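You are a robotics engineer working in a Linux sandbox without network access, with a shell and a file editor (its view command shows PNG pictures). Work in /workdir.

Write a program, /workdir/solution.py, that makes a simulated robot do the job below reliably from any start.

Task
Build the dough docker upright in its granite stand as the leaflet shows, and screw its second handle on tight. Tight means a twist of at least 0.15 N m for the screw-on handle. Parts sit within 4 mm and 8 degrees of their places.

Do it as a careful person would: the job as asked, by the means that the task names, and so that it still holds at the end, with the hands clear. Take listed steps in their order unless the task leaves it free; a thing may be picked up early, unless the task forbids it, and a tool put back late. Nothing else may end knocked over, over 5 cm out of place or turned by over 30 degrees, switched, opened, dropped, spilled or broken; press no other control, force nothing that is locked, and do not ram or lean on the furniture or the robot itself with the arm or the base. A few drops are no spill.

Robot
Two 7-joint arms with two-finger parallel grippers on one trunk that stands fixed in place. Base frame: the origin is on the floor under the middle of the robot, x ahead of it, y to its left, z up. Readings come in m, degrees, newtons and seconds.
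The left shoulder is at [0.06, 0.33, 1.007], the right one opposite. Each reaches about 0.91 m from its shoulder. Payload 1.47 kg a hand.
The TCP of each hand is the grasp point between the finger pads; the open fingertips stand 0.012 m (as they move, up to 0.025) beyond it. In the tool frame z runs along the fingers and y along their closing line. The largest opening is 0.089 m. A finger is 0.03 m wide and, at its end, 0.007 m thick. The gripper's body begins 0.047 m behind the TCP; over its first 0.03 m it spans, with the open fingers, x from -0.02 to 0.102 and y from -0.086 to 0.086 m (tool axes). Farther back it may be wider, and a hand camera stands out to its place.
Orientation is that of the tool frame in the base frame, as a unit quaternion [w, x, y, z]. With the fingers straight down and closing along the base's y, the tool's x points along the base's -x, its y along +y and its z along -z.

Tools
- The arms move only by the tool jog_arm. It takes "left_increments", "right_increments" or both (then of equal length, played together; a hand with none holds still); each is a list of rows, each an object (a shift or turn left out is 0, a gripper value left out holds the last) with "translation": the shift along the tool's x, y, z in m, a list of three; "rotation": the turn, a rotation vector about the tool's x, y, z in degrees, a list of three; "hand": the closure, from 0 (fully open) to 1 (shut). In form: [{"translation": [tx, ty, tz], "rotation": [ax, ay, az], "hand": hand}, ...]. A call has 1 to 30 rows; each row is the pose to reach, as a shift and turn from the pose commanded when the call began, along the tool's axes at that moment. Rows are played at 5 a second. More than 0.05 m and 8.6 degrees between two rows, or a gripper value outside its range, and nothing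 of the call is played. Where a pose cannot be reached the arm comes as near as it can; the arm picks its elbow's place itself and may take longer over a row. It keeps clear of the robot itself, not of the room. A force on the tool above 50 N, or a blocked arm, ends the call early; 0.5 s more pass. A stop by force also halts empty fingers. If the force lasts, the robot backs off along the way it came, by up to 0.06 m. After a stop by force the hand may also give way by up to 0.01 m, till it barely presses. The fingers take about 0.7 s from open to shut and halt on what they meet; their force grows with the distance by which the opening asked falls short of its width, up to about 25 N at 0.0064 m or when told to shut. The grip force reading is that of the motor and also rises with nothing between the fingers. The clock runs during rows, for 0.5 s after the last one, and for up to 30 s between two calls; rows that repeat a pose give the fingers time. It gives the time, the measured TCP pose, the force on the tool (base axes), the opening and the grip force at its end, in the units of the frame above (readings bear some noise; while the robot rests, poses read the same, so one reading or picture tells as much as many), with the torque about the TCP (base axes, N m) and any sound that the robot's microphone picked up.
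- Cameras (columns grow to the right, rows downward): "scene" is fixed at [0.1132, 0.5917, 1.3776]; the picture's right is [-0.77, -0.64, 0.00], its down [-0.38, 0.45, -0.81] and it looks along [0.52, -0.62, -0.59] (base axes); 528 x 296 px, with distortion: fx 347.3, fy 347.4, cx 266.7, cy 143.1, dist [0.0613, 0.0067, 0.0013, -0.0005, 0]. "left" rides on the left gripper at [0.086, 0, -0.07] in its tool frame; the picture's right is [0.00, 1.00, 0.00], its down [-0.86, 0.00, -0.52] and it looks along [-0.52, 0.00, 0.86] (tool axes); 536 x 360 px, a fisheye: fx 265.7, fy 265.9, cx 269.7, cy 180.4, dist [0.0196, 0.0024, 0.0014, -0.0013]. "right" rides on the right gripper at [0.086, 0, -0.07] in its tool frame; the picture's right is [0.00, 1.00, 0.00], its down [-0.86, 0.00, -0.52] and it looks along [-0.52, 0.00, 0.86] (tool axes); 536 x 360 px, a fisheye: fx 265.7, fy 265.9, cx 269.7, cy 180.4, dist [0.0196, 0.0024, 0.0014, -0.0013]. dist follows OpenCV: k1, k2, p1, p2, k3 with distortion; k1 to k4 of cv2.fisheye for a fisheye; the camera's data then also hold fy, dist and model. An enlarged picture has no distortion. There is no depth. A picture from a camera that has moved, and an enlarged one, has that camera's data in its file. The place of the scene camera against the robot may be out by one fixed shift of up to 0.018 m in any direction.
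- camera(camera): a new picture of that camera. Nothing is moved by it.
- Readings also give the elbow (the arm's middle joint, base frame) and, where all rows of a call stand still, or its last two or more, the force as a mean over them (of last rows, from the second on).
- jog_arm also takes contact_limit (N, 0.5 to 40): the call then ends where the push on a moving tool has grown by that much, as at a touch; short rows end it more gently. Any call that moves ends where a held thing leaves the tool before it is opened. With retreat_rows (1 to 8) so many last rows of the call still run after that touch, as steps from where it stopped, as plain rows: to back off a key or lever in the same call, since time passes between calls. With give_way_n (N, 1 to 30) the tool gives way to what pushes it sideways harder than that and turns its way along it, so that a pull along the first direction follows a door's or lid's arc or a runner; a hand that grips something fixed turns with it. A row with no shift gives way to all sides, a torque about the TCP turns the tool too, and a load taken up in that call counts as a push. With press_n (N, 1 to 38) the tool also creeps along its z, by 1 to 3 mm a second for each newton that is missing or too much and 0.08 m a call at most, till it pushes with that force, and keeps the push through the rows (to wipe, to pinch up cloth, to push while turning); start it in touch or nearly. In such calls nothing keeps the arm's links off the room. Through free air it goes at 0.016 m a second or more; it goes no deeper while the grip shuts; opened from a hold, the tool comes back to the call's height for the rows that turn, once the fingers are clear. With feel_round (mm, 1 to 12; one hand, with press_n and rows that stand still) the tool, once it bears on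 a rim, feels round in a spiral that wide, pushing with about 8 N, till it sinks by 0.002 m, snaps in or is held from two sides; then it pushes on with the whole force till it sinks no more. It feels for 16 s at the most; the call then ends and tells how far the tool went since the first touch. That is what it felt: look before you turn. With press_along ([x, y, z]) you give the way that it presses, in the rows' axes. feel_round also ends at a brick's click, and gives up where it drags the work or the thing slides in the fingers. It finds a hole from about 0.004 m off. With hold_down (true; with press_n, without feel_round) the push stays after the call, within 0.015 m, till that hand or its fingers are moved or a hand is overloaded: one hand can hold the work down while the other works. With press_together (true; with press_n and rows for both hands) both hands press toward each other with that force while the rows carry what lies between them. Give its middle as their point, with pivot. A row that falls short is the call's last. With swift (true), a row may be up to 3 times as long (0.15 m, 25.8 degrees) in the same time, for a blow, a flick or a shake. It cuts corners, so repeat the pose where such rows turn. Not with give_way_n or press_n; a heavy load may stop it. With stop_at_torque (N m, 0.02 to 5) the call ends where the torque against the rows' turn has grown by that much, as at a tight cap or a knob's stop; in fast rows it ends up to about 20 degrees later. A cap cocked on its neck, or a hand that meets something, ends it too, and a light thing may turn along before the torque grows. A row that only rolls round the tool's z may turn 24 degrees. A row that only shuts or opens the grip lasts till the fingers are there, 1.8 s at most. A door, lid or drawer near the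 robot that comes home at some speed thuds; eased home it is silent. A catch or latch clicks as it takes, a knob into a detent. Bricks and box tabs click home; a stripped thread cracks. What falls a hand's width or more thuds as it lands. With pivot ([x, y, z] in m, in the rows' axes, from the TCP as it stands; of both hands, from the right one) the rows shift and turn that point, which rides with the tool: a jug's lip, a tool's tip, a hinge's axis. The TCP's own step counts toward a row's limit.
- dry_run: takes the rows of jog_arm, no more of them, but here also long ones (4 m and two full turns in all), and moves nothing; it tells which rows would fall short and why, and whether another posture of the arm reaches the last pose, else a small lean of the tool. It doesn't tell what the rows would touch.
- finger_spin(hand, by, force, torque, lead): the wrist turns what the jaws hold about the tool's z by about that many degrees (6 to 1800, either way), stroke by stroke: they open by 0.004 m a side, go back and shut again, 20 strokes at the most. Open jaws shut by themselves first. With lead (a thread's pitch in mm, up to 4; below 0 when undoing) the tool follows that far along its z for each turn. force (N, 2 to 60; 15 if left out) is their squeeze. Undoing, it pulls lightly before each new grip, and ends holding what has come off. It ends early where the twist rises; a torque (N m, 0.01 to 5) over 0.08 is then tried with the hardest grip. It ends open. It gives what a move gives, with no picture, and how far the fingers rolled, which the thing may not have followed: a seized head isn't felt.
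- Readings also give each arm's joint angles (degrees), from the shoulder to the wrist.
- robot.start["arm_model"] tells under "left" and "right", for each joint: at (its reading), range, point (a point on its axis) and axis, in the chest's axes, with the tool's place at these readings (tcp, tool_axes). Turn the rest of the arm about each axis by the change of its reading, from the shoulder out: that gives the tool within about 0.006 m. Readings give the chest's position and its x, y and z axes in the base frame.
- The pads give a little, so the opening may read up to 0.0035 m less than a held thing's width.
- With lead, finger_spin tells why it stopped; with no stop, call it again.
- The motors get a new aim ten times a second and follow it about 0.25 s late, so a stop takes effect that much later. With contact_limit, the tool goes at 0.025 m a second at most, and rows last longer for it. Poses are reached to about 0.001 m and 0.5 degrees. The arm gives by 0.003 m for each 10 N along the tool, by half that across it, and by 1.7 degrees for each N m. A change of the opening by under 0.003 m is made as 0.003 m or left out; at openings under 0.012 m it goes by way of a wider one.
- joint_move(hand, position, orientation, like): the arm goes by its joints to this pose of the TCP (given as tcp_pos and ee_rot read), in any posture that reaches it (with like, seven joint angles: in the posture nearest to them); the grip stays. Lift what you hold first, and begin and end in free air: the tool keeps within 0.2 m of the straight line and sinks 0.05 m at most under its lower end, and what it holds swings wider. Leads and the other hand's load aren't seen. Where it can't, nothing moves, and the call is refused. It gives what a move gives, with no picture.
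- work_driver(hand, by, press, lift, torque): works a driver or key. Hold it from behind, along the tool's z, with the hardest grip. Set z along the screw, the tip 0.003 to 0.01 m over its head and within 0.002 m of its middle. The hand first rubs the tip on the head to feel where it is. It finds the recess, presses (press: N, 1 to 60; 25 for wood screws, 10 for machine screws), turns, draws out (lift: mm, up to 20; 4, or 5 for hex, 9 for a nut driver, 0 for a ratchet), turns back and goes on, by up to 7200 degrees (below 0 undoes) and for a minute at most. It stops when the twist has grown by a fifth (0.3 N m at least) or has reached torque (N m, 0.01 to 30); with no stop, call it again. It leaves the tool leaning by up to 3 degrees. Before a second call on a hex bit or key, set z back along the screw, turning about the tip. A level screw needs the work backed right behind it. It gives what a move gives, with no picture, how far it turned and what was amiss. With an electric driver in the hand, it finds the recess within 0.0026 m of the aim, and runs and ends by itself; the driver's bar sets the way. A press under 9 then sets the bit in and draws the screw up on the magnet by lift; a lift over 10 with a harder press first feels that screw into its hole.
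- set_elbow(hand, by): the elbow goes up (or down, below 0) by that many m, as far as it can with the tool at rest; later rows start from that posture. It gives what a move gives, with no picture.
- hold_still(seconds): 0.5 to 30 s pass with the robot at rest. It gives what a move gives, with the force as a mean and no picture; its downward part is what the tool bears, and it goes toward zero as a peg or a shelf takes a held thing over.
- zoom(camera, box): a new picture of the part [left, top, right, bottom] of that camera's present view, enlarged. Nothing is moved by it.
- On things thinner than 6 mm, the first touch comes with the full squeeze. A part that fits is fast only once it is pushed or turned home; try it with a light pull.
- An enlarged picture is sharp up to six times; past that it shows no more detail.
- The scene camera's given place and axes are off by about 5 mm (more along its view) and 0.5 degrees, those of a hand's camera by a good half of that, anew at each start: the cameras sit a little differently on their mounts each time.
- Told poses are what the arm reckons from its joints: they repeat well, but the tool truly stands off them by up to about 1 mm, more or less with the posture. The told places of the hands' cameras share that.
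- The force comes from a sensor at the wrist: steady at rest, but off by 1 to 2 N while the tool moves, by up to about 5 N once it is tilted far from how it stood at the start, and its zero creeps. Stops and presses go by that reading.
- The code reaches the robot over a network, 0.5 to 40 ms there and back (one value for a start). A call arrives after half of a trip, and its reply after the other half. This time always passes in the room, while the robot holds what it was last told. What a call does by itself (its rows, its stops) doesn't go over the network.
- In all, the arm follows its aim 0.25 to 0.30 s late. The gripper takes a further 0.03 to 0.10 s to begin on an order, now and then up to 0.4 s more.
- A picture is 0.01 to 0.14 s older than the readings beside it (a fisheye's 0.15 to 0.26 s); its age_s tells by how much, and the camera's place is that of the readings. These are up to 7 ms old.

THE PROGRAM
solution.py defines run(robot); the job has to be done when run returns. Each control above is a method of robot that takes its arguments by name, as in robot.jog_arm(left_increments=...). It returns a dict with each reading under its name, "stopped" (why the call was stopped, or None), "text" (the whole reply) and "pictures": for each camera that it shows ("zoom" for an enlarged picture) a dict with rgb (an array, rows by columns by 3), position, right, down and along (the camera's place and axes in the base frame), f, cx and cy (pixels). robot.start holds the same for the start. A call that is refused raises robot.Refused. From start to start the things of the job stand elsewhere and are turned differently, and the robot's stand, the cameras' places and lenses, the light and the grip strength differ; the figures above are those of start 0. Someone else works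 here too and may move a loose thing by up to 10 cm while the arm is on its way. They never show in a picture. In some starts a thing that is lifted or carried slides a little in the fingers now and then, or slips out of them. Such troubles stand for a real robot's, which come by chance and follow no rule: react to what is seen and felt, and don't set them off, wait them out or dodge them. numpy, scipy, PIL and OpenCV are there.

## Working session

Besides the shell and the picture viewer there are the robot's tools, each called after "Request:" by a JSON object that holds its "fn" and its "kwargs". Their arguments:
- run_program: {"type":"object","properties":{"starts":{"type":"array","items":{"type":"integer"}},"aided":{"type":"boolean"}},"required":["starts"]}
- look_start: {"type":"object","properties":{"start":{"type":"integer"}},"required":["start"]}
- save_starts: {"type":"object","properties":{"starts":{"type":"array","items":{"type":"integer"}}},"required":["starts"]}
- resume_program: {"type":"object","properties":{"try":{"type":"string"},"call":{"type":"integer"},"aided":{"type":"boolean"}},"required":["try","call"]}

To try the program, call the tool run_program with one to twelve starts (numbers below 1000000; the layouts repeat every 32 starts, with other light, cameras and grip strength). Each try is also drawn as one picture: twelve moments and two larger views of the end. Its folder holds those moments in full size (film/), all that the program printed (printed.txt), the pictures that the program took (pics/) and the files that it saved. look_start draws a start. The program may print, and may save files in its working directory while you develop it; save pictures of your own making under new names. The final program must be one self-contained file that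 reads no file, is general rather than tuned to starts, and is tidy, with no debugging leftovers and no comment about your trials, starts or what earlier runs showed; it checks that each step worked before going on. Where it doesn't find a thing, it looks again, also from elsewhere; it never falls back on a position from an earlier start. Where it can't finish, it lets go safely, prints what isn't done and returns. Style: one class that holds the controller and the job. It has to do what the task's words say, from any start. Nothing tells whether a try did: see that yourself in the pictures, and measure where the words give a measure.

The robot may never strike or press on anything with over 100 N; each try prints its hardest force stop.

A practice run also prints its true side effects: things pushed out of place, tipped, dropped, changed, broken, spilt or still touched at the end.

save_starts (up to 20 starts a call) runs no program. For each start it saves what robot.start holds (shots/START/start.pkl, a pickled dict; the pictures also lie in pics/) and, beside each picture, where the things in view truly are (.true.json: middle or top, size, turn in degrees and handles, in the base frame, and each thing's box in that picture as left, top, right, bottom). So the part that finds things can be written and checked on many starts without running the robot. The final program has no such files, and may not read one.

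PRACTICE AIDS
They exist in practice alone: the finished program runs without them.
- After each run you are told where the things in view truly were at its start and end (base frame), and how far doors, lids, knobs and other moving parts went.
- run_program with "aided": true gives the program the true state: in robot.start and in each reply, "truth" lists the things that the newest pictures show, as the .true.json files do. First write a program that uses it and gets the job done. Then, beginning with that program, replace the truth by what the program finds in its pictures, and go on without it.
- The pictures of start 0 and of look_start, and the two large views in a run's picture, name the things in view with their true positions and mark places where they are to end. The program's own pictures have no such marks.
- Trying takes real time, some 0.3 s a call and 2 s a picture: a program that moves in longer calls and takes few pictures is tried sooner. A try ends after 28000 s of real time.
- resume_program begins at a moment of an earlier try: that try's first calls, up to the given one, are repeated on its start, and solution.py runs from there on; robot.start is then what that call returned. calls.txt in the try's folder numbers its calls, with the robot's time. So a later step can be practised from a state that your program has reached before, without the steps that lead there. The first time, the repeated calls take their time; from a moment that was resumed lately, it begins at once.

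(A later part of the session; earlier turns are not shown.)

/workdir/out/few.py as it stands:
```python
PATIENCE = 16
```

```bash
cd /workdir && cat src/d_arm.py src/e_plans.py src/z_dev.py && cat tools/build.py
```

```text
# ------------------------------------------------------------------------------------------------ hand and arm
FULL_OPENING = 0.0888
HALF_PAD = 0.015
CAMERA = frame((0.086, 0, -0.07)) @ pitch(-31.15) @ spin(90)
PALM = np.array([(x, y, -55, 8) for x in (-17, 0, 17) for y in (-24, 0, 24)]
                + [(0, -25, -74, 27), (0, 25, -74, 27), (0, -15, -112, 37), (0, 15, -112, 37), (0, 0, -155, 45),
                   (0, 0, -200, 48), (-44, 0, -95, 19), (-44, 0, -113, 19), (90, 0, -86, 24), (69, 0, -105, 14),
                   (50, 0, -120, 14)]) * MM


def finger_reach(opening):
    """How far the fingertips stand beyond the TCP."""
    return np.sqrt(0.055 ** 2 - (opening / 2 - 0.008935) ** 2) - 0.03004


def hand_balls(opening):
    """The hand as rows of middle and radius, in the tool frame."""
    pad, tip = opening / 2 / MM, finger_reach(opening) / MM
    finger = [(x, pad + 4, tip - back, 4) for x in (-11, -3.7, 3.7, 11) for back in (4, 12, 21, 30)]
    finger += [(x, pad + y, tip, 0) for x in (-15, 15) for y in (0, 7)]
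    finger += [(0, pad + 10, tip - 44, 16), (0, 37 + 0.7 * pad, -48, 19), (0, 42, -68, 22)]
    return np.vstack([np.array(finger) * [MM, side * MM, MM, MM] for side in (-1, 1)] + [PALM])


def arm_of(model, chest):
    tool = frame(model["tcp"])
    tool[:3, :3] = np.array(model["tool_axes"]).T
    return Record(at=np.array(model["at"]), limits=np.array(model["range"]).T, tool=chest @ tool,
                  points=apply(chest, np.array(model["point"])), axes=unit(np.array(model["axis"]) @ chest[:3, :3].T))


def forward(arm, joints):
    """For rows of joint angles: the tool's pose, a point on each joint's axis, and that axis."""
    link, points, axes = np.tile(np.eye(4), (len(joints), 1, 1)), [], []
    for point, axis, turn in zip(arm.points, arm.axes, np.radians(joints - arm.at).T[..., None, None]):
        points.append(link[:, :3, :3] @ point + link[:, :3, 3])
        axes.append(link[:, :3, :3] @ axis)
        twist = np.zeros((4, 4))
        twist[:3] = np.c_[np.cross(np.eye(3), axis), np.cross(point, axis)]
        link = link @ (np.eye(4) + np.sin(turn) * twist + (1 - np.cos(turn)) * (twist @ twist))
    return link @ arm.tool, np.stack(points, 1), np.stack(axes, 1)


def inverse(arm, poses, seeds=None):
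    """Joint angles with the elbow upright for each of the poses, and whether they reach it."""
    joints = np.tile([0.0, 17, 0, 80, 0, 60, 0], (len(poses), 1)) if seeds is None else seeds.copy()
    if seeds is None:
        joints[:, 0] = heading((poses[:, :3, 3] - 0.2 * poses[:, :3, 2] - arm.points[0]).T) * np.sign(arm.axes[0, 2])
    busy = np.arange(len(poses))
    for _ in range(24):
        if not len(busy):
            break
        tool, points, axes = forward(arm, joints[busy])
        turn = np.radians(turn_of(poses[busy, :3, :3] @ tool[:, :3, :3].transpose(0, 2, 1)))
        miss = np.c_[poses[busy, :3, 3] - tool[:, :3, 3], 0.3 * turn, -0.2 * np.radians(joints[busy, 2])]
        rates = np.dstack([np.cross(axes, tool[:, None, :3, 3] - points), 0.3 * axes, np.zeros((len(busy), 7))])
        rates[:, 2, 6] = 0.2
        step = np.linalg.solve(rates @ rates.transpose(0, 2, 1) + 1e-4 * np.eye(7), rates @ miss[..., None])[..., 0]
        step /= np.maximum(1, np.abs(step).max(1, keepdims=True) / 0.5)
        joints[busy] = np.clip(joints[busy] + np.degrees(step), *arm.limits)
        joints[:, 3] = np.maximum(joints[:, 3], 30)
        busy = busy[length(miss) > MM]
    return joints, ~np.isin(np.arange(len(poses)), busy)


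def strain(joints):
    """Zero for an easy posture; one where the arm is stretched, folded, or its wrist straight or wound up."""
    elbow, roll, bend, twist = np.abs(joints[:, 3:]).T
    excess = [(60 - elbow) / 22, (elbow - 140) / 22, (roll - 100) / 50, (35 - bend) / 20, (bend - 85) / 40,
              (twist - 100) / 55]
    return np.max(np.maximum(excess, 0), axis=0)


def arm_balls(points):
    """The arm as balls, from the points on its joints' axes."""
    shoulder, elbow, wrist = points[:, 1], points[:, 3], points[:, 5]
    middles = np.stack([(shoulder + elbow) / 2, elbow, 0.65 * elbow + 0.35 * wrist, 0.3 * elbow + 0.7 * wrist, wrist], 1)
    return np.dstack([middles, np.tile([0.08, 0.10, 0.075, 0.065, 0.07], (len(points), 1))])


# ------------------------------------------------------------------------------------------------ planning
APPROACH = 0.06
LIFT = 0.06
HOVER = 0.012
STROKE = 90
ROOM = 0.03


def gripping(width, opening, grips):
    """A kind of grip. Each has the tool's pose in the part's frame before and after the jaws have squared the
    part up, a cost, and a family within which the part can be put in the same places."""
    poses, holds, costs, families = zip(*grips)
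    return Record(width=width, opening=opening, poses=np.array(poses), holds=np.array(holds), costs=np.array(costs),
                  families=families)


def ring_grips(width, spiked=False):
    """Grips across a ring, with the pads' lower corner just over its underside."""
    grips = []
    for tilt, low in grid((15, 10, 20, 1, 25, -10, 30, 35, 40, 50), (0.0015, 0.003)):
        side, inset = np.sign(tilt), np.clip(0.0025 / np.tan(np.radians(abs(tilt))), 0.003, HALF_PAD)
        turns = range(15 * int(abs(tilt) <= 15), 360, 30) if spiked else range(0, 360, 15)
        pose = downward((-side * inset, 0, low), 0, tilt) @ frame((side * HALF_PAD, 0, -finger_reach(width)))
        grips += [(spin(turn) @ pose, spin(turn) @ pose, abs(tilt - 14) / 15 + 500 * low, (tilt, low)) for turn in turns]
    return gripping(width, width + 0.015, grips)


def rod_grips(width, opening, heights, tilts, turns, skews=(0,), across=np.eye(4)):
    """Grips on a rod, at heights along it (each with a cost) and with the fingertips more or less past its axis.

    A skew is a turn about the upright of a lying rod; across turns the jaws to close another way."""
    grips = []
    for height, tilt, depth, turn, skew in grid(list(heights), tilts, (0.016, 0.010, 0.005, 0.001), turns, skews):
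        hold = across @ downward((0, 0, 0), turn, tilt) @ rise(depth - finger_reach(width))
        cost = heights[height] + abs(tilt - 20) / 100 + 80 * (0.016 - depth) + abs(skew) / 30
        grips.append((frame((0, 0, height), (skew, 0, 0)) @ hold, rise(height) @ hold, cost,
                      (height, tilt, depth, turn % 90)))
    return gripping(width, opening, grips)


GRIPS = {
    WHEEL.name: [ring_grips(0.055, spiked=True)],
    SPACER.name: [ring_grips(0.030)],
    COLLAR.name: [ring_grips(0.032)],
    AXLE.name: [rod_grips(0.010, 0.036, {0.185: 0, 0.14: 0.3, 0.105: 0.3}, range(25, 100, 10), range(0, 360, 15))],
    HANDLE.name: [rod_grips(0.026, 0.046, {0.057: 0, 0.045: 0.1, 0.033: 0.4}, range(-120, 121, 10), range(0, 360, 90)),
                  rod_grips(0.026, 0.056, {0.052: 0, 0.033: 0}, range(-150, 151, 10), (0, 180), (-20, 0, 20)),
                  rod_grips(0.070, 0.086, {0.035: 0}, range(-180, 180, 10), (0, 180), (-14, -7, 0, 7, 14),
                            frame(turn=(90, 0, 0)))]}


def level_ahead(tools):
    """The level direction from the wrist to the camera's side."""
    return unit(np.cross(UP, tools[..., :3, 1]))


def backed(tools, distance=APPROACH):
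    return tools @ rise(-distance)


def lifted(tools):
    return shifted(tools, LIFT * unit(UP - 0.5 * tools[..., :3, 2]))


def efforts(arm, stages):
    """The cost of each of many moves, infinite where the arm can't make it, with the joint angles at its stages.

    A stage has the tool's poses, the balls that ride on it, and the things to keep clear of."""
    costs, joints = np.zeros(len(stages[0][0])), np.zeros((len(stages), len(stages[0][0]), 7))
    for tools, balls, things in stages:
        going = np.isfinite(costs)
        costs[going] += np.where(clearance(things, carried(tools[going], balls)) < 0, np.inf, 0)
    for number, (tools, balls, things) in enumerate(stages):
        going = np.isfinite(costs)
        joints[number, going], reached = inverse(arm, tools[going], joints[number - 1, going] if number else None)
        hard = strain(joints[number, going])
        standing = [thing for thing in things if thing.shape is not TABLE and thing.shape is not BOARD]
        gap = np.minimum(clearance(things, arm_balls(forward(arm, joints[number, going])[1])) / 5,
                         clearance(standing, carried(tools[going], balls)))
        cramped = np.maximum(1 - gap / 0.008, 0)
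        costs[going] += np.where(reached & (hard < 1) & (gap >= 0), (2 * hard ** 2 + cramped) / len(stages), np.inf)
    return costs + np.abs(joints[0, :, 6]) / 600, joints


def picking(part, grips, things):
    """The stages of taking a part with each of the grips."""
    tools = part.pose @ grips.poses
    wide, shut, with_part = hand_balls(grips.opening), hand_balls(grips.width), [*things, part]
    return [(backed(tools), hand_balls(FULL_OPENING), with_part), (backed(tools, APPROACH / 3), wide, with_part),
            (tools, wide, with_part), (tools, shut, things), (lifted(tools), shut, things)]


def plan_placing(arm, held, goal, things):
    """The best of a goal's poses for a held part, whose pose is given in the tool frame."""
    shape, grips, grip = held.shape, held.grips, np.linalg.inv(held.pose)
    down = goal.poses @ grip
    if goal.final and shape is HANDLE and angle(grip[:3, 2], -UP) > 42:
        return Record(cost=np.inf)
    wide, shut = hand_balls(grips.opening), hand_balls(grips.width)
    laden = np.vstack([shut, carried(held.pose, shape.balls)])
    descents = goal.over - goal.poses[:, 2, 3]
    above = shifted(down, UP * descents[:, None])
    lookouts = shifted(above, -0.045 * level_ahead(above)) if goal.final else above
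    stages = [(lookouts, laden, things), (above, laden, things), ((above + down) / 2, shut, things),
              (down, shut, things), (down, wide, things), (backed(down), wide, things)]
    if goal.final and shape is HANDLE:
        stages += [(goal.poses @ spin(-turn) @ grip, wide, things) for turn in (STROKE / 2, STROKE)]
    costs, joints = efforts(arm, stages)
    i = np.argmin(costs + goal.costs)
    return Record(cost=costs[i] + goal.costs[i], final=goal.final, place=goal.poses[i], lookout=lookouts[i],
                  joints=joints[0, i], descent=descents[i])


def stances(shape):
    """The ways to put a part down over a spot, the handiest first."""
    return [np.eye(4), rise(0.014) @ pitch(90) @ frame(-shape.middle)] if shape is HANDLE else [np.eye(4)]


def free_spots(things, stand, count=14):
    """Level spots with room round them, and a cost for each that is low where both arms reach well."""
    boards = [thing for thing in things if thing.shape is BOARD]
    (x, right), (_, left) = boards[0].pose[:2, 3], boards[1].pose[:2, 3]
    spots = grid(x + np.arange(-0.12, 0.13, 0.04), np.arange(right - 0.08, left + 0.09, 0.04), [BOARD_TOP - 0.004])
    rims = np.array([distance_outside([block(-1, 1, 0.16, 0.13)], apply(np.linalg.inv(board.pose), spots))
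                     for board in boards]).min(0)
    spots[:, 2] = np.where(rims < 0, BOARD_TOP, TABLE_TOP)
    room = clearance([thing for thing in things if thing.shape is not BOARD and thing.shape is not TABLE],
                     np.c_[spots, np.zeros(len(spots))][:, None])
    costs = 4 * length(spots[:, :2] - (0.56, stand.pose[1, 3] / 2)) + 20 * np.maximum(0.09 - room, 0)
    costs[(np.abs(rims) < 0.036) | (room < 0.04)] = np.inf
    best = np.argsort(costs)[:count]
    return spots[best], costs[best]


def route(arm, start, end, balls, things):
    """The postures by which an arm gets from one posture to another with the most room, or None."""
    shoulder = arm.points[0]
    inward = -np.sign(shoulder[1]) * np.array([-15, 5, 25, 45])
    hubs = np.array([frame(shoulder, (0, 0, yaw)) @ downward((far, 0, high), 0, 15)
                     for yaw in inward for far, high in ((0.46, -0.1), (0.46, 0.08), (0.6, 0.06))])
    stops = np.vstack([start, end, inverse(arm, hubs)[0]])
    first, second = np.triu_indices(len(stops), 1)
    shares = np.linspace(0, 1, 30)[:, None]
    tools, points, _ = forward(arm, (stops[first, None] * (1 - shares) + stops[second, None] * shares).reshape(-1, 7))
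    gaps = np.minimum(clearance(things, carried(tools, balls)), clearance(things, arm_balls(points)))
    gaps = gaps.reshape(len(first), -1)
    costs = np.zeros((len(stops), len(stops)))
    costs[first, second] = (40 + length(stops[first] - stops[second]) + 600 * np.mean(np.maximum(1 - gaps / ROOM, 0), 1))
    costs[first, second] *= gaps.min(1) > min(gaps[0, 0], gaps[0, -1], 0.004) - 0.002
    before = dijkstra(costs, directed=False, indices=1, return_predecessors=True)[1]
    way = [before[0]]
    while way[-1] > 1:
        way.append(before[way[-1]])
    return stops[way] if way[-1] == 1 else None




# ================================================================ development hooks
import pickle, time, os, builtins, traceback
_log = open("log.txt", "w")
def log(*a): builtins.print(*a, file=_log, flush=True)
def print(*a): builtins.print(_N[0], *a); log("PRINT", *a)
np.set_printoptions(suppress=True, linewidth=250, precision=4)
_B = DockerBuilder; _ME = []; _N = [0]; _LOOKS = []
_call = _B.call
def _logged_call(self, control, **k):
    _ME[:] = [self]; _N[0] += 1
    try: r = _call(self, control, **k)
    except RuntimeError as e: log(_N[0], control, "REFUSED", e); raise
    h = self.hand; s = self.state
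    open("clock.txt", "a").write(f"{_N[0]} {time.time():.1f} {s['time']}\n")
    opts = {a: (np.round(b, 2).tolist() if not isinstance(b, str) else b) for a, b in k.items() if "incre" not in a and a not in ("position", "orientation", "hand", "seconds", "camera")}
    rows = k.get(h + "_increments")
    if rows: opts["n"] = len(rows); opts.update({"hand": round(rows[0]["hand"], 2)} if "hand" in rows[0] else {})
    if control in ("zoom", "camera"): log(_N[0], control, h, opts)
    else: log(_N[0], control, h[0], opts, "t", s["time"], s[h + "_tcp_pos"], "q", np.round(s[h + "_joint angles"]).astype(int).tolist(), "w", s[h + "_grip_width"], "F", s.get(h + "_mean force") if control == "hold_still" else s[h + "_wrist_force"], "Tz", s[h + "_torque"][2], ("STOP " + r["stopped"]) if r["stopped"] else "", *[l for l in r["text"].split("\n") if "sound" in l or "heard" in l or "felt" in l or "short" in l])
    return r
_B.call = _logged_call
_view_of = view_of
def view_of(picture, pose, hiding=()):
    v = _view_of(picture, pose, hiding); v.number = _N[0]; v.hiding = hiding
    return v
def _truth(name, c):
    tr = _ME[0].state.get("truth") or []
    tr = [t for t in (tr["things"] if isinstance(tr, dict) else tr) if name.split()[-1] in t["name"]]
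    if not tr: return ""
    t = min(tr, key=lambda t: length(c - t["centre"]))
    return f"ERR {np.round((c - t['centre']) * 1000, 1)} T{t['tilt']} Y{t['yaw']}"
def _tell(tag, t):
    so = np.array(t.shape.solids); c = apply(t.pose, np.array([0, 0, (so[:, 0].min() + so[:, 1].max()) / 2]))
    log("   ", tag, t.shape.name, c, "sup %.2f tilt %.1f hd %.1f" % (t.support, angle(t.pose[:3, 2], UP), heading(t.pose[:3, 0])), _truth(t.shape.name, c))
_DEPTH = [0]
def _wrap_fit(name):
    inner = globals()[name]
    def outer(views, *a, **k):
        _DEPTH[0] += 1; t0 = time.process_time()
        try: r = inner(views, *a, **k)
        finally: _DEPTH[0] -= 1
        if not _DEPTH[0]:
            found = [*r[0][1:], r[1], *r[2]] if name == "scene_in" else [r]
            for t in found: _tell(name, t)
            if time.process_time() - t0 > 3: log("    cpu", name, round(time.process_time() - t0, 1))
            _LOOKS.append(dict(kind=name, views=[dict(number=v.number, hiding=v.hiding, pose=v.pose) for v in views], tool=_ME[0].tool(), found=[(t.shape.name, t.pose, t.support) for t in found], args=[(x.shape.name, x.pose) if isinstance(x, Record) and hasattr(x, "pose") else x.name if isinstance(x, Record) else None if name == "scene_in" else x for x in a[:2]], truth=_ME[0].state.get("truth")))
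            pickle.dump(_LOOKS, open("looks.pkl", "wb"))
        return r
    globals()[name] = outer
for _name in ("best_fit", "settled", "in_fingers", "level_fit", "scene_in"): _wrap_fit(_name)
def _wrap_method(name, show):
    inner = getattr(_B, name)
    def outer(self, *a, **k):
        t0 = time.process_time(); r = inner(self, *a, **k)
        log("  >", name, show(self, r, *a), "cpu %.1f" % (time.process_time() - t0)); return r
    setattr(_B, name, outer)
_wrap_method("plan_pick", lambda s, r, p, g: r and f"{p.shape.name} w {g.width} {r.hand} cost {r.cost:.2f} tilt {angle(r.grip[:3, 2], -UP):.0f} at {r.grip[:3, 3]}")
_wrap_method("plan_delivery", lambda s, r: f"final {r.final} cost {r.cost:.2f} place {r.place[:3, 3]} q {r.joints.round()}")
_wrap_method("calibrate", lambda s, r: f"{relative(CAMERA, s.mounts[s.hand])[:3, 3] * 1000} {turn_of(relative(CAMERA, s.mounts[s.hand]))}")
_wrap_method("persist", lambda s, r, *a: f"======== built {len(s.built)} setbacks {s.setbacks} {a[0]}")
_wrap_method("turn_down", lambda s, r, *a: f"twist {r:.2f}")
_run = run
def run(robot):
    try: _run(robot)
    except Exception: builtins.print(traceback.format_exc()[-1500:]); log(traceback.format_exc())
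import glob,sys
fs=sorted(glob.glob('/workdir/src/[a-y]_*.py'))+(['/workdir/src/z_dev.py'] if 'dev' in sys.argv else [])+[a for a in sys.argv[1:] if a.endswith('.py')]
s=''.join(open(f).read() for f in fs)
compile(s,'solution.py','exec'); open('/workdir/solution.py','w').write(s); print(len(s.splitlines()),'lines')
```

```bash
cd /workdir && echo 'PATIENCE = 12' > out/few.py && python tools/build.py dev out/few.py
```

```text
1343 lines
```

Request:
{"fn": "run_program", "kwargs": {"starts": [0,6], "aided": true}}

```text
start 0: the program ran to its end; ended at 932 s after 553 calls; force stops 0; side effects: none; picture: runs/018_start0/film.png
truly, at the start (base frame, m): granite stand middle [0.675, -0.051, 0.761], turned -86.0 degrees; docker axle middle [0.751, -0.55, 0.853], turned -85.0 degrees; spiked wheel middle [0.483, 0.24, 0.752], turned -150.0 degrees; red spacer middle [0.532, -0.293, 0.752], turned -134.0 degrees; spiked wheel middle [0.566, 0.241, 0.752], turned -178.0 degrees; red spacer middle [0.63, -0.279, 0.749], turned 176.0 degrees; spiked wheel middle [0.535, 0.326, 0.752], turned -92.0 degrees; red spacer middle [0.651, -0.335, 0.752], turned 122.0 degrees; spiked wheel middle [0.632, 0.114, 0.752], turned -18.0 degrees; red spacer middle [0.639, -0.495, 0.752], turned -32.0 degrees; spiked wheel middle [0.694, 0.228, 0.752], turned 126.0 degrees; red spacer middle [0.483, -0.55, 0.75], turned -75.0 degrees; spiked wheel middle [0.649, 0.323, 0.752], turned -95.0 degrees; red spacer middle [0.489, -0.445, 0.752], turned -21.0 degrees; spiked wheel middle [0.778, 0.225, 0.752], turned 170.0 degrees; steel collar middle [0.645, -0.403, 0.752], turned 79.0 degrees
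truly, at the end (base frame, m): granite stand middle [0.675, -0.051, 0.761], turned -86.0 degrees; docker axle middle [0.675, -0.051, 0.853], turned 0.0 degrees; spiked wheel middle [0.674, -0.052, 0.881], turned -178.0 degrees; spiked wheel middle [0.674, -0.051, 0.845], turned -148.0 degrees; spiked wheel middle [0.675, -0.051, 0.916], turned -59.0 degrees; spiked wheel middle [0.675, -0.052, 0.899], turned -90.0 degrees; red spacer middle [0.675, -0.052, 0.925], turned 59.0 degrees; spiked wheel middle [0.675, -0.051, 0.827], turned 118.0 degrees; spiked wheel middle [0.675, -0.052, 0.863], turned -92.0 degrees; red spacer middle [0.675, -0.052, 0.907], turned -68.0 degrees; spiked wheel middle [0.675, -0.052, 0.934], turned 121.0 degrees; steel collar middle [0.675, -0.052, 0.943], turned 77.0 degrees; screw-on handle middle [0.675, -0.051, 0.985], turned -45.0 degrees; parts board middle [0.624, -0.419, 0.759], turned -92.0 degrees; parts board middle [0.632, 0.235, 0.744], turned -92.0 degrees
340 steel collar: no hand can take it where it lies

start 6: the program ran to its end; ended at 1341 s after 738 calls; force stops 0; side effects: none; picture: runs/018_start6/film.png
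truly, at the start (base frame, m): granite stand middle [0.587, 0.05, 0.761], turned 127.0 degrees; docker axle middle [0.656, -0.522, 0.821], turned -85.0 degrees; spiked wheel middle [0.387, 0.189, 0.752], turned 176.0 degrees; red spacer middle [0.476, -0.243, 0.752], turned 4.0 degrees; spiked wheel middle [0.423, 0.276, 0.752], turned 31.0 degrees; red spacer middle [0.55, -0.291, 0.752], turned -137.0 degrees; spiked wheel middle [0.418, 0.433, 0.752], turned -58.0 degrees; red spacer middle [0.523, -0.182, 0.75], turned 58.0 degrees; spiked wheel middle [0.527, 0.21, 0.752], turned -137.0 degrees; red spacer middle [0.573, -0.438, 0.752], turned -36.0 degrees; spiked wheel middle [0.54, 0.315, 0.752], turned -90.0 degrees; red spacer middle [0.601, -0.297, 0.752], turned 173.0 degrees; spiked wheel middle [0.561, 0.385, 0.752], turned 2.0 degrees; red spacer middle [0.508, -0.355, 0.752], turned -50.0 degrees; spiked wheel middle [0.656, 0.325, 0.752], turned 180.0 degrees; steel collar middle [0.371, -0.319, 0.75], turned -141.0 degrees
truly, at the end (base frame, m): granite stand middle [0.587, 0.05, 0.761], turned 127.0 degrees; docker axle middle [0.587, 0.05, 0.853], turned -57.0 degrees; spiked wheel middle [0.587, 0.049, 0.934], turned -176.0 degrees; red spacer middle [0.587, 0.049, 0.872], turned 100.0 degrees; spiked wheel middle [0.587, 0.049, 0.916], turned 4.0 degrees; red spacer middle [0.587, 0.049, 0.907], turned -179.0 degrees; spiked wheel middle [0.587, 0.049, 0.899], turned -26.0 degrees; spiked wheel middle [0.587, 0.049, 0.845], turned 118.0 degrees; red spacer middle [0.587, 0.049, 0.854], turned -48.0 degrees; spiked wheel middle [0.587, 0.049, 0.863], turned 157.0 degrees; red spacer middle [0.587, 0.049, 0.925], turned -91.0 degrees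; spiked wheel middle [0.587, 0.049, 0.881], turned -117.0 degrees; red spacer middle [0.587, 0.049, 0.89], turned -92.0 degrees; spiked wheel middle [0.587, 0.05, 0.827], turned 94.0 degrees; steel collar middle [0.587, 0.049, 0.943], turned -40.0 degrees; screw-on handle middle [0.587, 0.05, 0.985], turned 154.0 degrees
33 axle: it isn't where it was seen
57 axle: it isn't where it was seen
81 axle: it isn't where it was seen
105 axle: it isn't where it was seen
141 axle: it can't be lined up with its place
145 axle: it can't be lined up with its place
148 axle: joint_move was refused: it found no way there; nothing moved
273 red spacer: it isn't where it was seen
526 steel collar: the fingers met something on the way to it
588 screw-on handle: the arm was held up
```

```bash
cd /workdir; ls runs | tail -3
```

```text
017_start13
018_start0
018_start6
```

View /workdir/runs/018_start0/film.png

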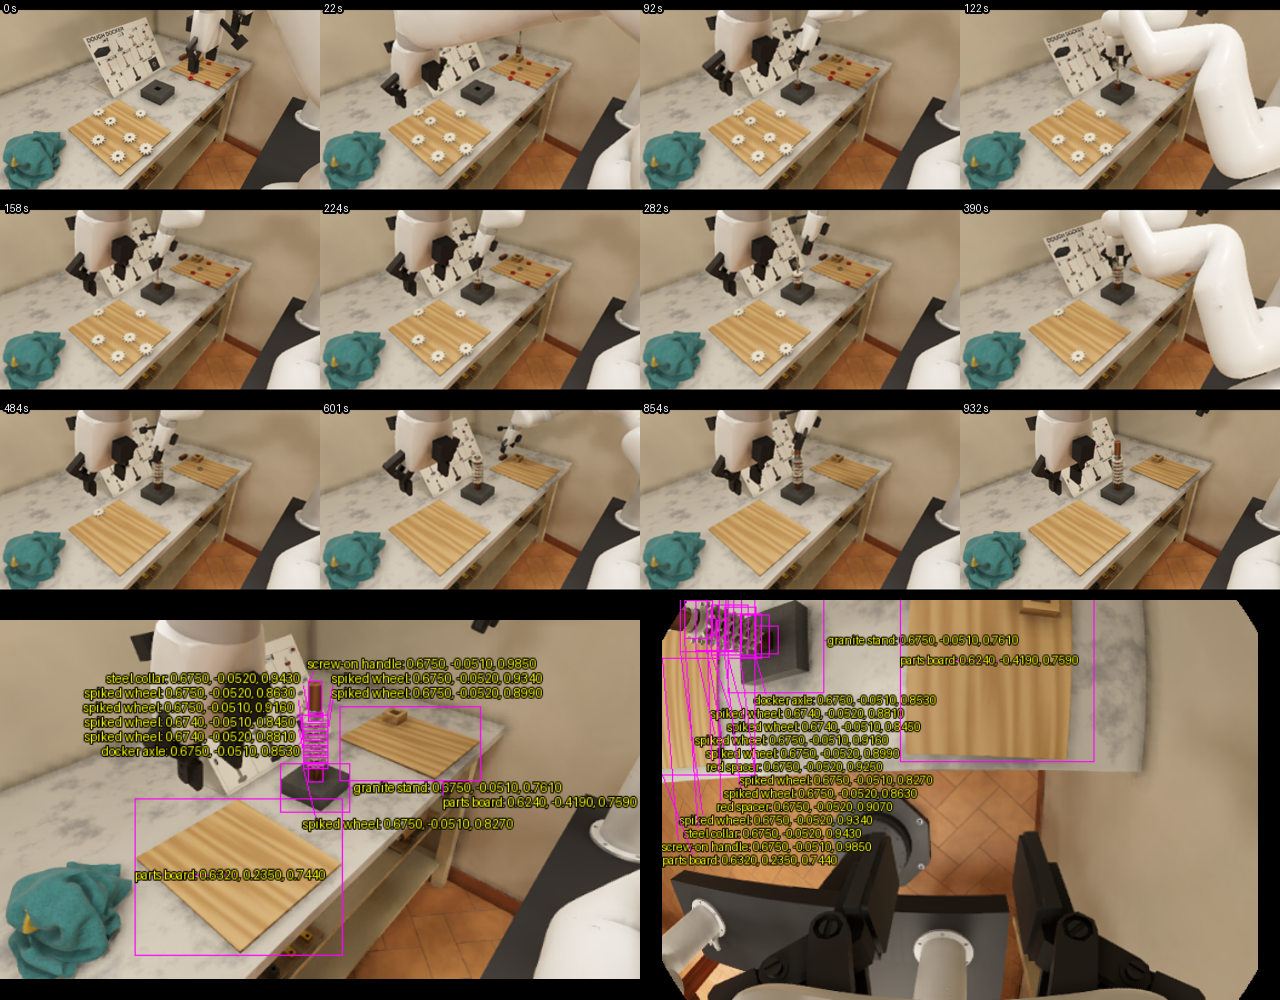

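```bash
cd /workdir && for s in 0 6; do head -1 runs/018_start$s/clock.txt; tail -1 runs/018_start$s/clock.txt; done; grep -n "========\|PRINT\|turn_down\|cpu scene" runs/018_start0/log.txt | cut -c1-150; tail -30 runs/018_start0/log.txt | cut -c1-250
```

```text
1 1798195510.8 0.8
553 1798197487.3 931.6
1 1798195511.6 1.4
738 1798197961.1 1341.4
15:  > persist ======== built 0 setbacks 0 cameras cpu 1.0
57:    cpu scene_in 30.6
88:  > persist ======== built 1 setbacks 0 axle cpu 40.6
119:  > persist ======== built 2 setbacks 0 spiked wheel cpu 5.0
151:  > persist ======== built 3 setbacks 0 red spacer cpu 5.1
183:  > persist ======== built 4 setbacks 0 spiked wheel cpu 4.4
215:  > persist ======== built 5 setbacks 0 red spacer cpu 4.2
247:  > persist ======== built 6 setbacks 0 spiked wheel cpu 4.2
279:  > persist ======== built 7 setbacks 0 red spacer cpu 5.4
313:  > persist ======== built 8 setbacks 0 spiked wheel cpu 5.3
344:  > persist ======== built 9 setbacks 0 red spacer cpu 4.8
375:  > persist ======== built 10 setbacks 0 spiked wheel cpu 4.4
407:  > persist ======== built 11 setbacks 0 red spacer cpu 5.4
439:  > persist ======== built 12 setbacks 0 spiked wheel cpu 4.3
471:  > persist ======== built 13 setbacks 0 red spacer cpu 5.1
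503:  > persist ======== built 14 setbacks 0 spiked wheel cpu 3.9
512:PRINT steel collar: no hand can take it where it lies
542:    cpu scene_in 13.9
573:  > persist ======== built 15 setbacks 1 steel collar cpu 24.5
669:  > turn_down twist 0.05 cpu 0.0
674:  > turn_down twist 0.04 cpu 0.0
679:  > turn_down twist 0.02 cpu 0.0
684:  > turn_down twist 0.02 cpu 0.0
689:  > turn_down twist 0.05 cpu 0.0
694:  > turn_down twist 0.03 cpu 0.0
699:  > turn_down twist 0.07 cpu 0.0
704:  > turn_down twist 0.04 cpu 0.0
709:  > turn_down twist 0.03 cpu 0.0
714:  > turn_down twist 0.06 cpu 0.0
719:  > turn_down twist 0.05 cpu 0.0
724:  > turn_down twist 0.06 cpu 0.0
729:  > turn_down twist 0.04 cpu 0.0
734:  > turn_down twist 0.04 cpu 0.0
739:  > turn_down twist 0.05 cpu 0.0
744:  > turn_down twist 0.05 cpu 0.0
749:  > turn_down twist 0.04 cpu 0.0
754:  > turn_down twist 0.06 cpu 0.0
759:  > turn_down twist 0.04 cpu 0.0
764:  > turn_down twist 0.05 cpu 0.0
769:  > turn_down twist 0.09 cpu 0.0
774:  > turn_down twist 0.07 cpu 0.0
782:  > turn_down twist 0.33 cpu 0.0
787:  > turn_down twist 0.44 cpu 0.0
793:  > persist ======== built 16 setbacks 0 screw-on handle cpu 41.0
795:  > persist ======== built 16 setbacks 0 withdrawal cpu 0.5
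531 jog_arm r {'n': 13} t 896.4 [0.6725, -0.052, 1.0171] q [18, 26, 6, 81, 7, 56, -29] w 0.0499 F [-1.0, -0.3, 0.0] Tz -0.04 
532 jog_arm r {'n': 1, 'hand': 1.0} t 897.6 [0.6728, -0.0525, 1.0168] q [18, 26, 6, 81, 7, 56, -29] w 0.0259 F [-0.8, -0.6, 0.0] Tz -0.03 
533 jog_arm r {'stop_at_torque': 0.12, 'n': 13} t 900.8 [0.6724, -0.0488, 1.0164] q [42, 39, -19, 60, -7, 76, 71] w 0.0259 F [-1.1, 0.1, -0.2] Tz 0.05 
  > turn_down twist 0.09 cpu 0.0
534 jog_arm r {'n': 1, 'hand': 0.44} t 901.7 [0.6724, -0.0489, 1.0164] q [42, 39, -19, 60, -7, 76, 71] w 0.0499 F [-1.0, -0.4, -0.3] Tz 0.04 
535 jog_arm r {'n': 13} t 904.9 [0.6723, -0.0521, 1.0173] q [19, 26, 4, 81, 8, 56, -30] w 0.0499 F [-1.0, -0.6, 0.2] Tz -0.03 
536 jog_arm r {'n': 1, 'hand': 1.0} t 905.9 [0.6727, -0.0524, 1.0166] q [18, 26, 4, 81, 8, 56, -30] w 0.0259 F [-1.2, -0.7, -0.1] Tz -0.05 
537 jog_arm r {'stop_at_torque': 0.12, 'n': 13} t 909.2 [0.672, -0.0489, 1.0165] q [41, 38, -18, 60, -9, 76, 72] w 0.0259 F [-0.7, -0.1, 0.0] Tz 0.04 
  > turn_down twist 0.07 cpu 0.0
538 jog_arm r {'n': 1, 'hand': 0.44} t 910.2 [0.6721, -0.049, 1.0167] q [41, 38, -18, 60, -9, 76, 72] w 0.0499 F [-0.9, 0.0, -0.2] Tz 0.02 
539 jog_arm r {'n': 13} t 913.4 [0.673, -0.0531, 1.0166] q [17, 26, 6, 81, 7, 56, -29] w 0.0499 F [-1.1, -0.6, -0.2] Tz -0.04 
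540 jog_arm r {'n': 1, 'hand': 1.0} t 914.5 [0.6725, -0.0525, 1.0162] q [18, 26, 6, 81, 7, 55, -29] w 0.0259 F [-1.2, -0.6, 0.1] Tz -0.05 
541 jog_arm r {'stop_at_torque': 0.12, 'n': 13} t 917.6 [0.6725, -0.0499, 1.0159] q [41, 34, -17, 68, -8, 69, 61] w 0.0259 F [-0.6, -0.8, 0.2] Tz -0.14 STOP stopped in row 13 (right hand): the torque grew by the amount asked; the commanded pose is no
542 jog_arm r {'n': 1} t 918.4 [0.6721, -0.0491, 1.0157] q [42, 36, -18, 65, -8, 72, 65] w 0.0259 F [-1.4, -0.6, 1.6] Tz 0.04 
543 jog_arm r {'n': 1} t 919.2 [0.6731, -0.0494, 1.0159] q [42, 37, -18, 62, -8, 74, 68] w 0.0259 F [-1.2, -0.6, 2.3] Tz 0.25 
544 jog_arm r {'n': 1} t 919.9 [0.6732, -0.0495, 1.0158] q [42, 39, -19, 59, -7, 77, 71] w 0.0259 F [-1.0, -0.4, 2.2] Tz 0.29 
  > turn_down twist 0.33 cpu 0.0
545 jog_arm r {'n': 1, 'hand': 0.44} t 921.1 [0.6731, -0.0494, 1.0146] q [42, 39, -19, 59, -7, 77, 72] w 0.0499 F [-0.7, -0.2, -0.1] Tz 0.02 
546 jog_arm r {'n': 13} t 924.2 [0.6735, -0.0528, 1.0154] q [19, 25, 4, 82, 8, 55, -28] w 0.0499 F [-0.9, -0.4, 0.2] Tz -0.03 
547 jog_arm r {'n': 1, 'hand': 1.0} t 925.4 [0.6735, -0.0529, 1.0154] q [19, 25, 4, 82, 8, 55, -28] w 0.0264 F [-1.6, -0.2, 0.3] Tz 0.04 
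548 jog_arm r {'n': 1} t 926.2 [0.6731, -0.0524, 1.0154] q [20, 25, 3, 82, 7, 54, -24] w 0.0264 F [-1.2, -1.0, 0.1] Tz 0.41 
  > turn_down twist 0.44 cpu 0.0
549 jog_arm r {'n': 1, 'hand': 0.44} t 927.1 [0.6732, -0.0527, 1.0154] q [20, 25, 3, 82, 7, 54, -24] w 0.0504 F [-1.1, -0.6, 0.2] Tz -0.03 
550 jog_arm r {'n': 3} t 928.3 [0.6585, -0.0669, 1.0709] q [19, 20, 3, 80, 7, 61, -24] w 0.0504 F [-1.2, -0.4, -0.4] Tz -0.04 
551 hold_still r {} t 929.3 [0.6585, -0.0666, 1.0713] q [19, 20, 3, 80, 7, 61, -24] w 0.0504 F [-0.93, -0.4, 0.12] Tz -0.04 
552 zoom right {'box': [211, 126, 317, 233]}
    level_fit screw-on handle [ 0.6741 -0.0513  0.9835] sup 0.76 tilt 0.0 hd 45.0 
  > persist ======== built 16 setbacks 0 screw-on handle cpu 41.0
553 joint_move r {'like': [-6.66, -26.43, -0.0, 121.62, 1.83, 69.92, -7.04]} t 931.6 [0.4595, -0.3705, 1.1198] q [-6, -26, 0, 122, 2, 70, -7] w 0.0504 F [-0.8, -0.2, -0.1] Tz -0.01 
  > persist ======== built 16 setbacks 0 withdrawal cpu 0.5
```

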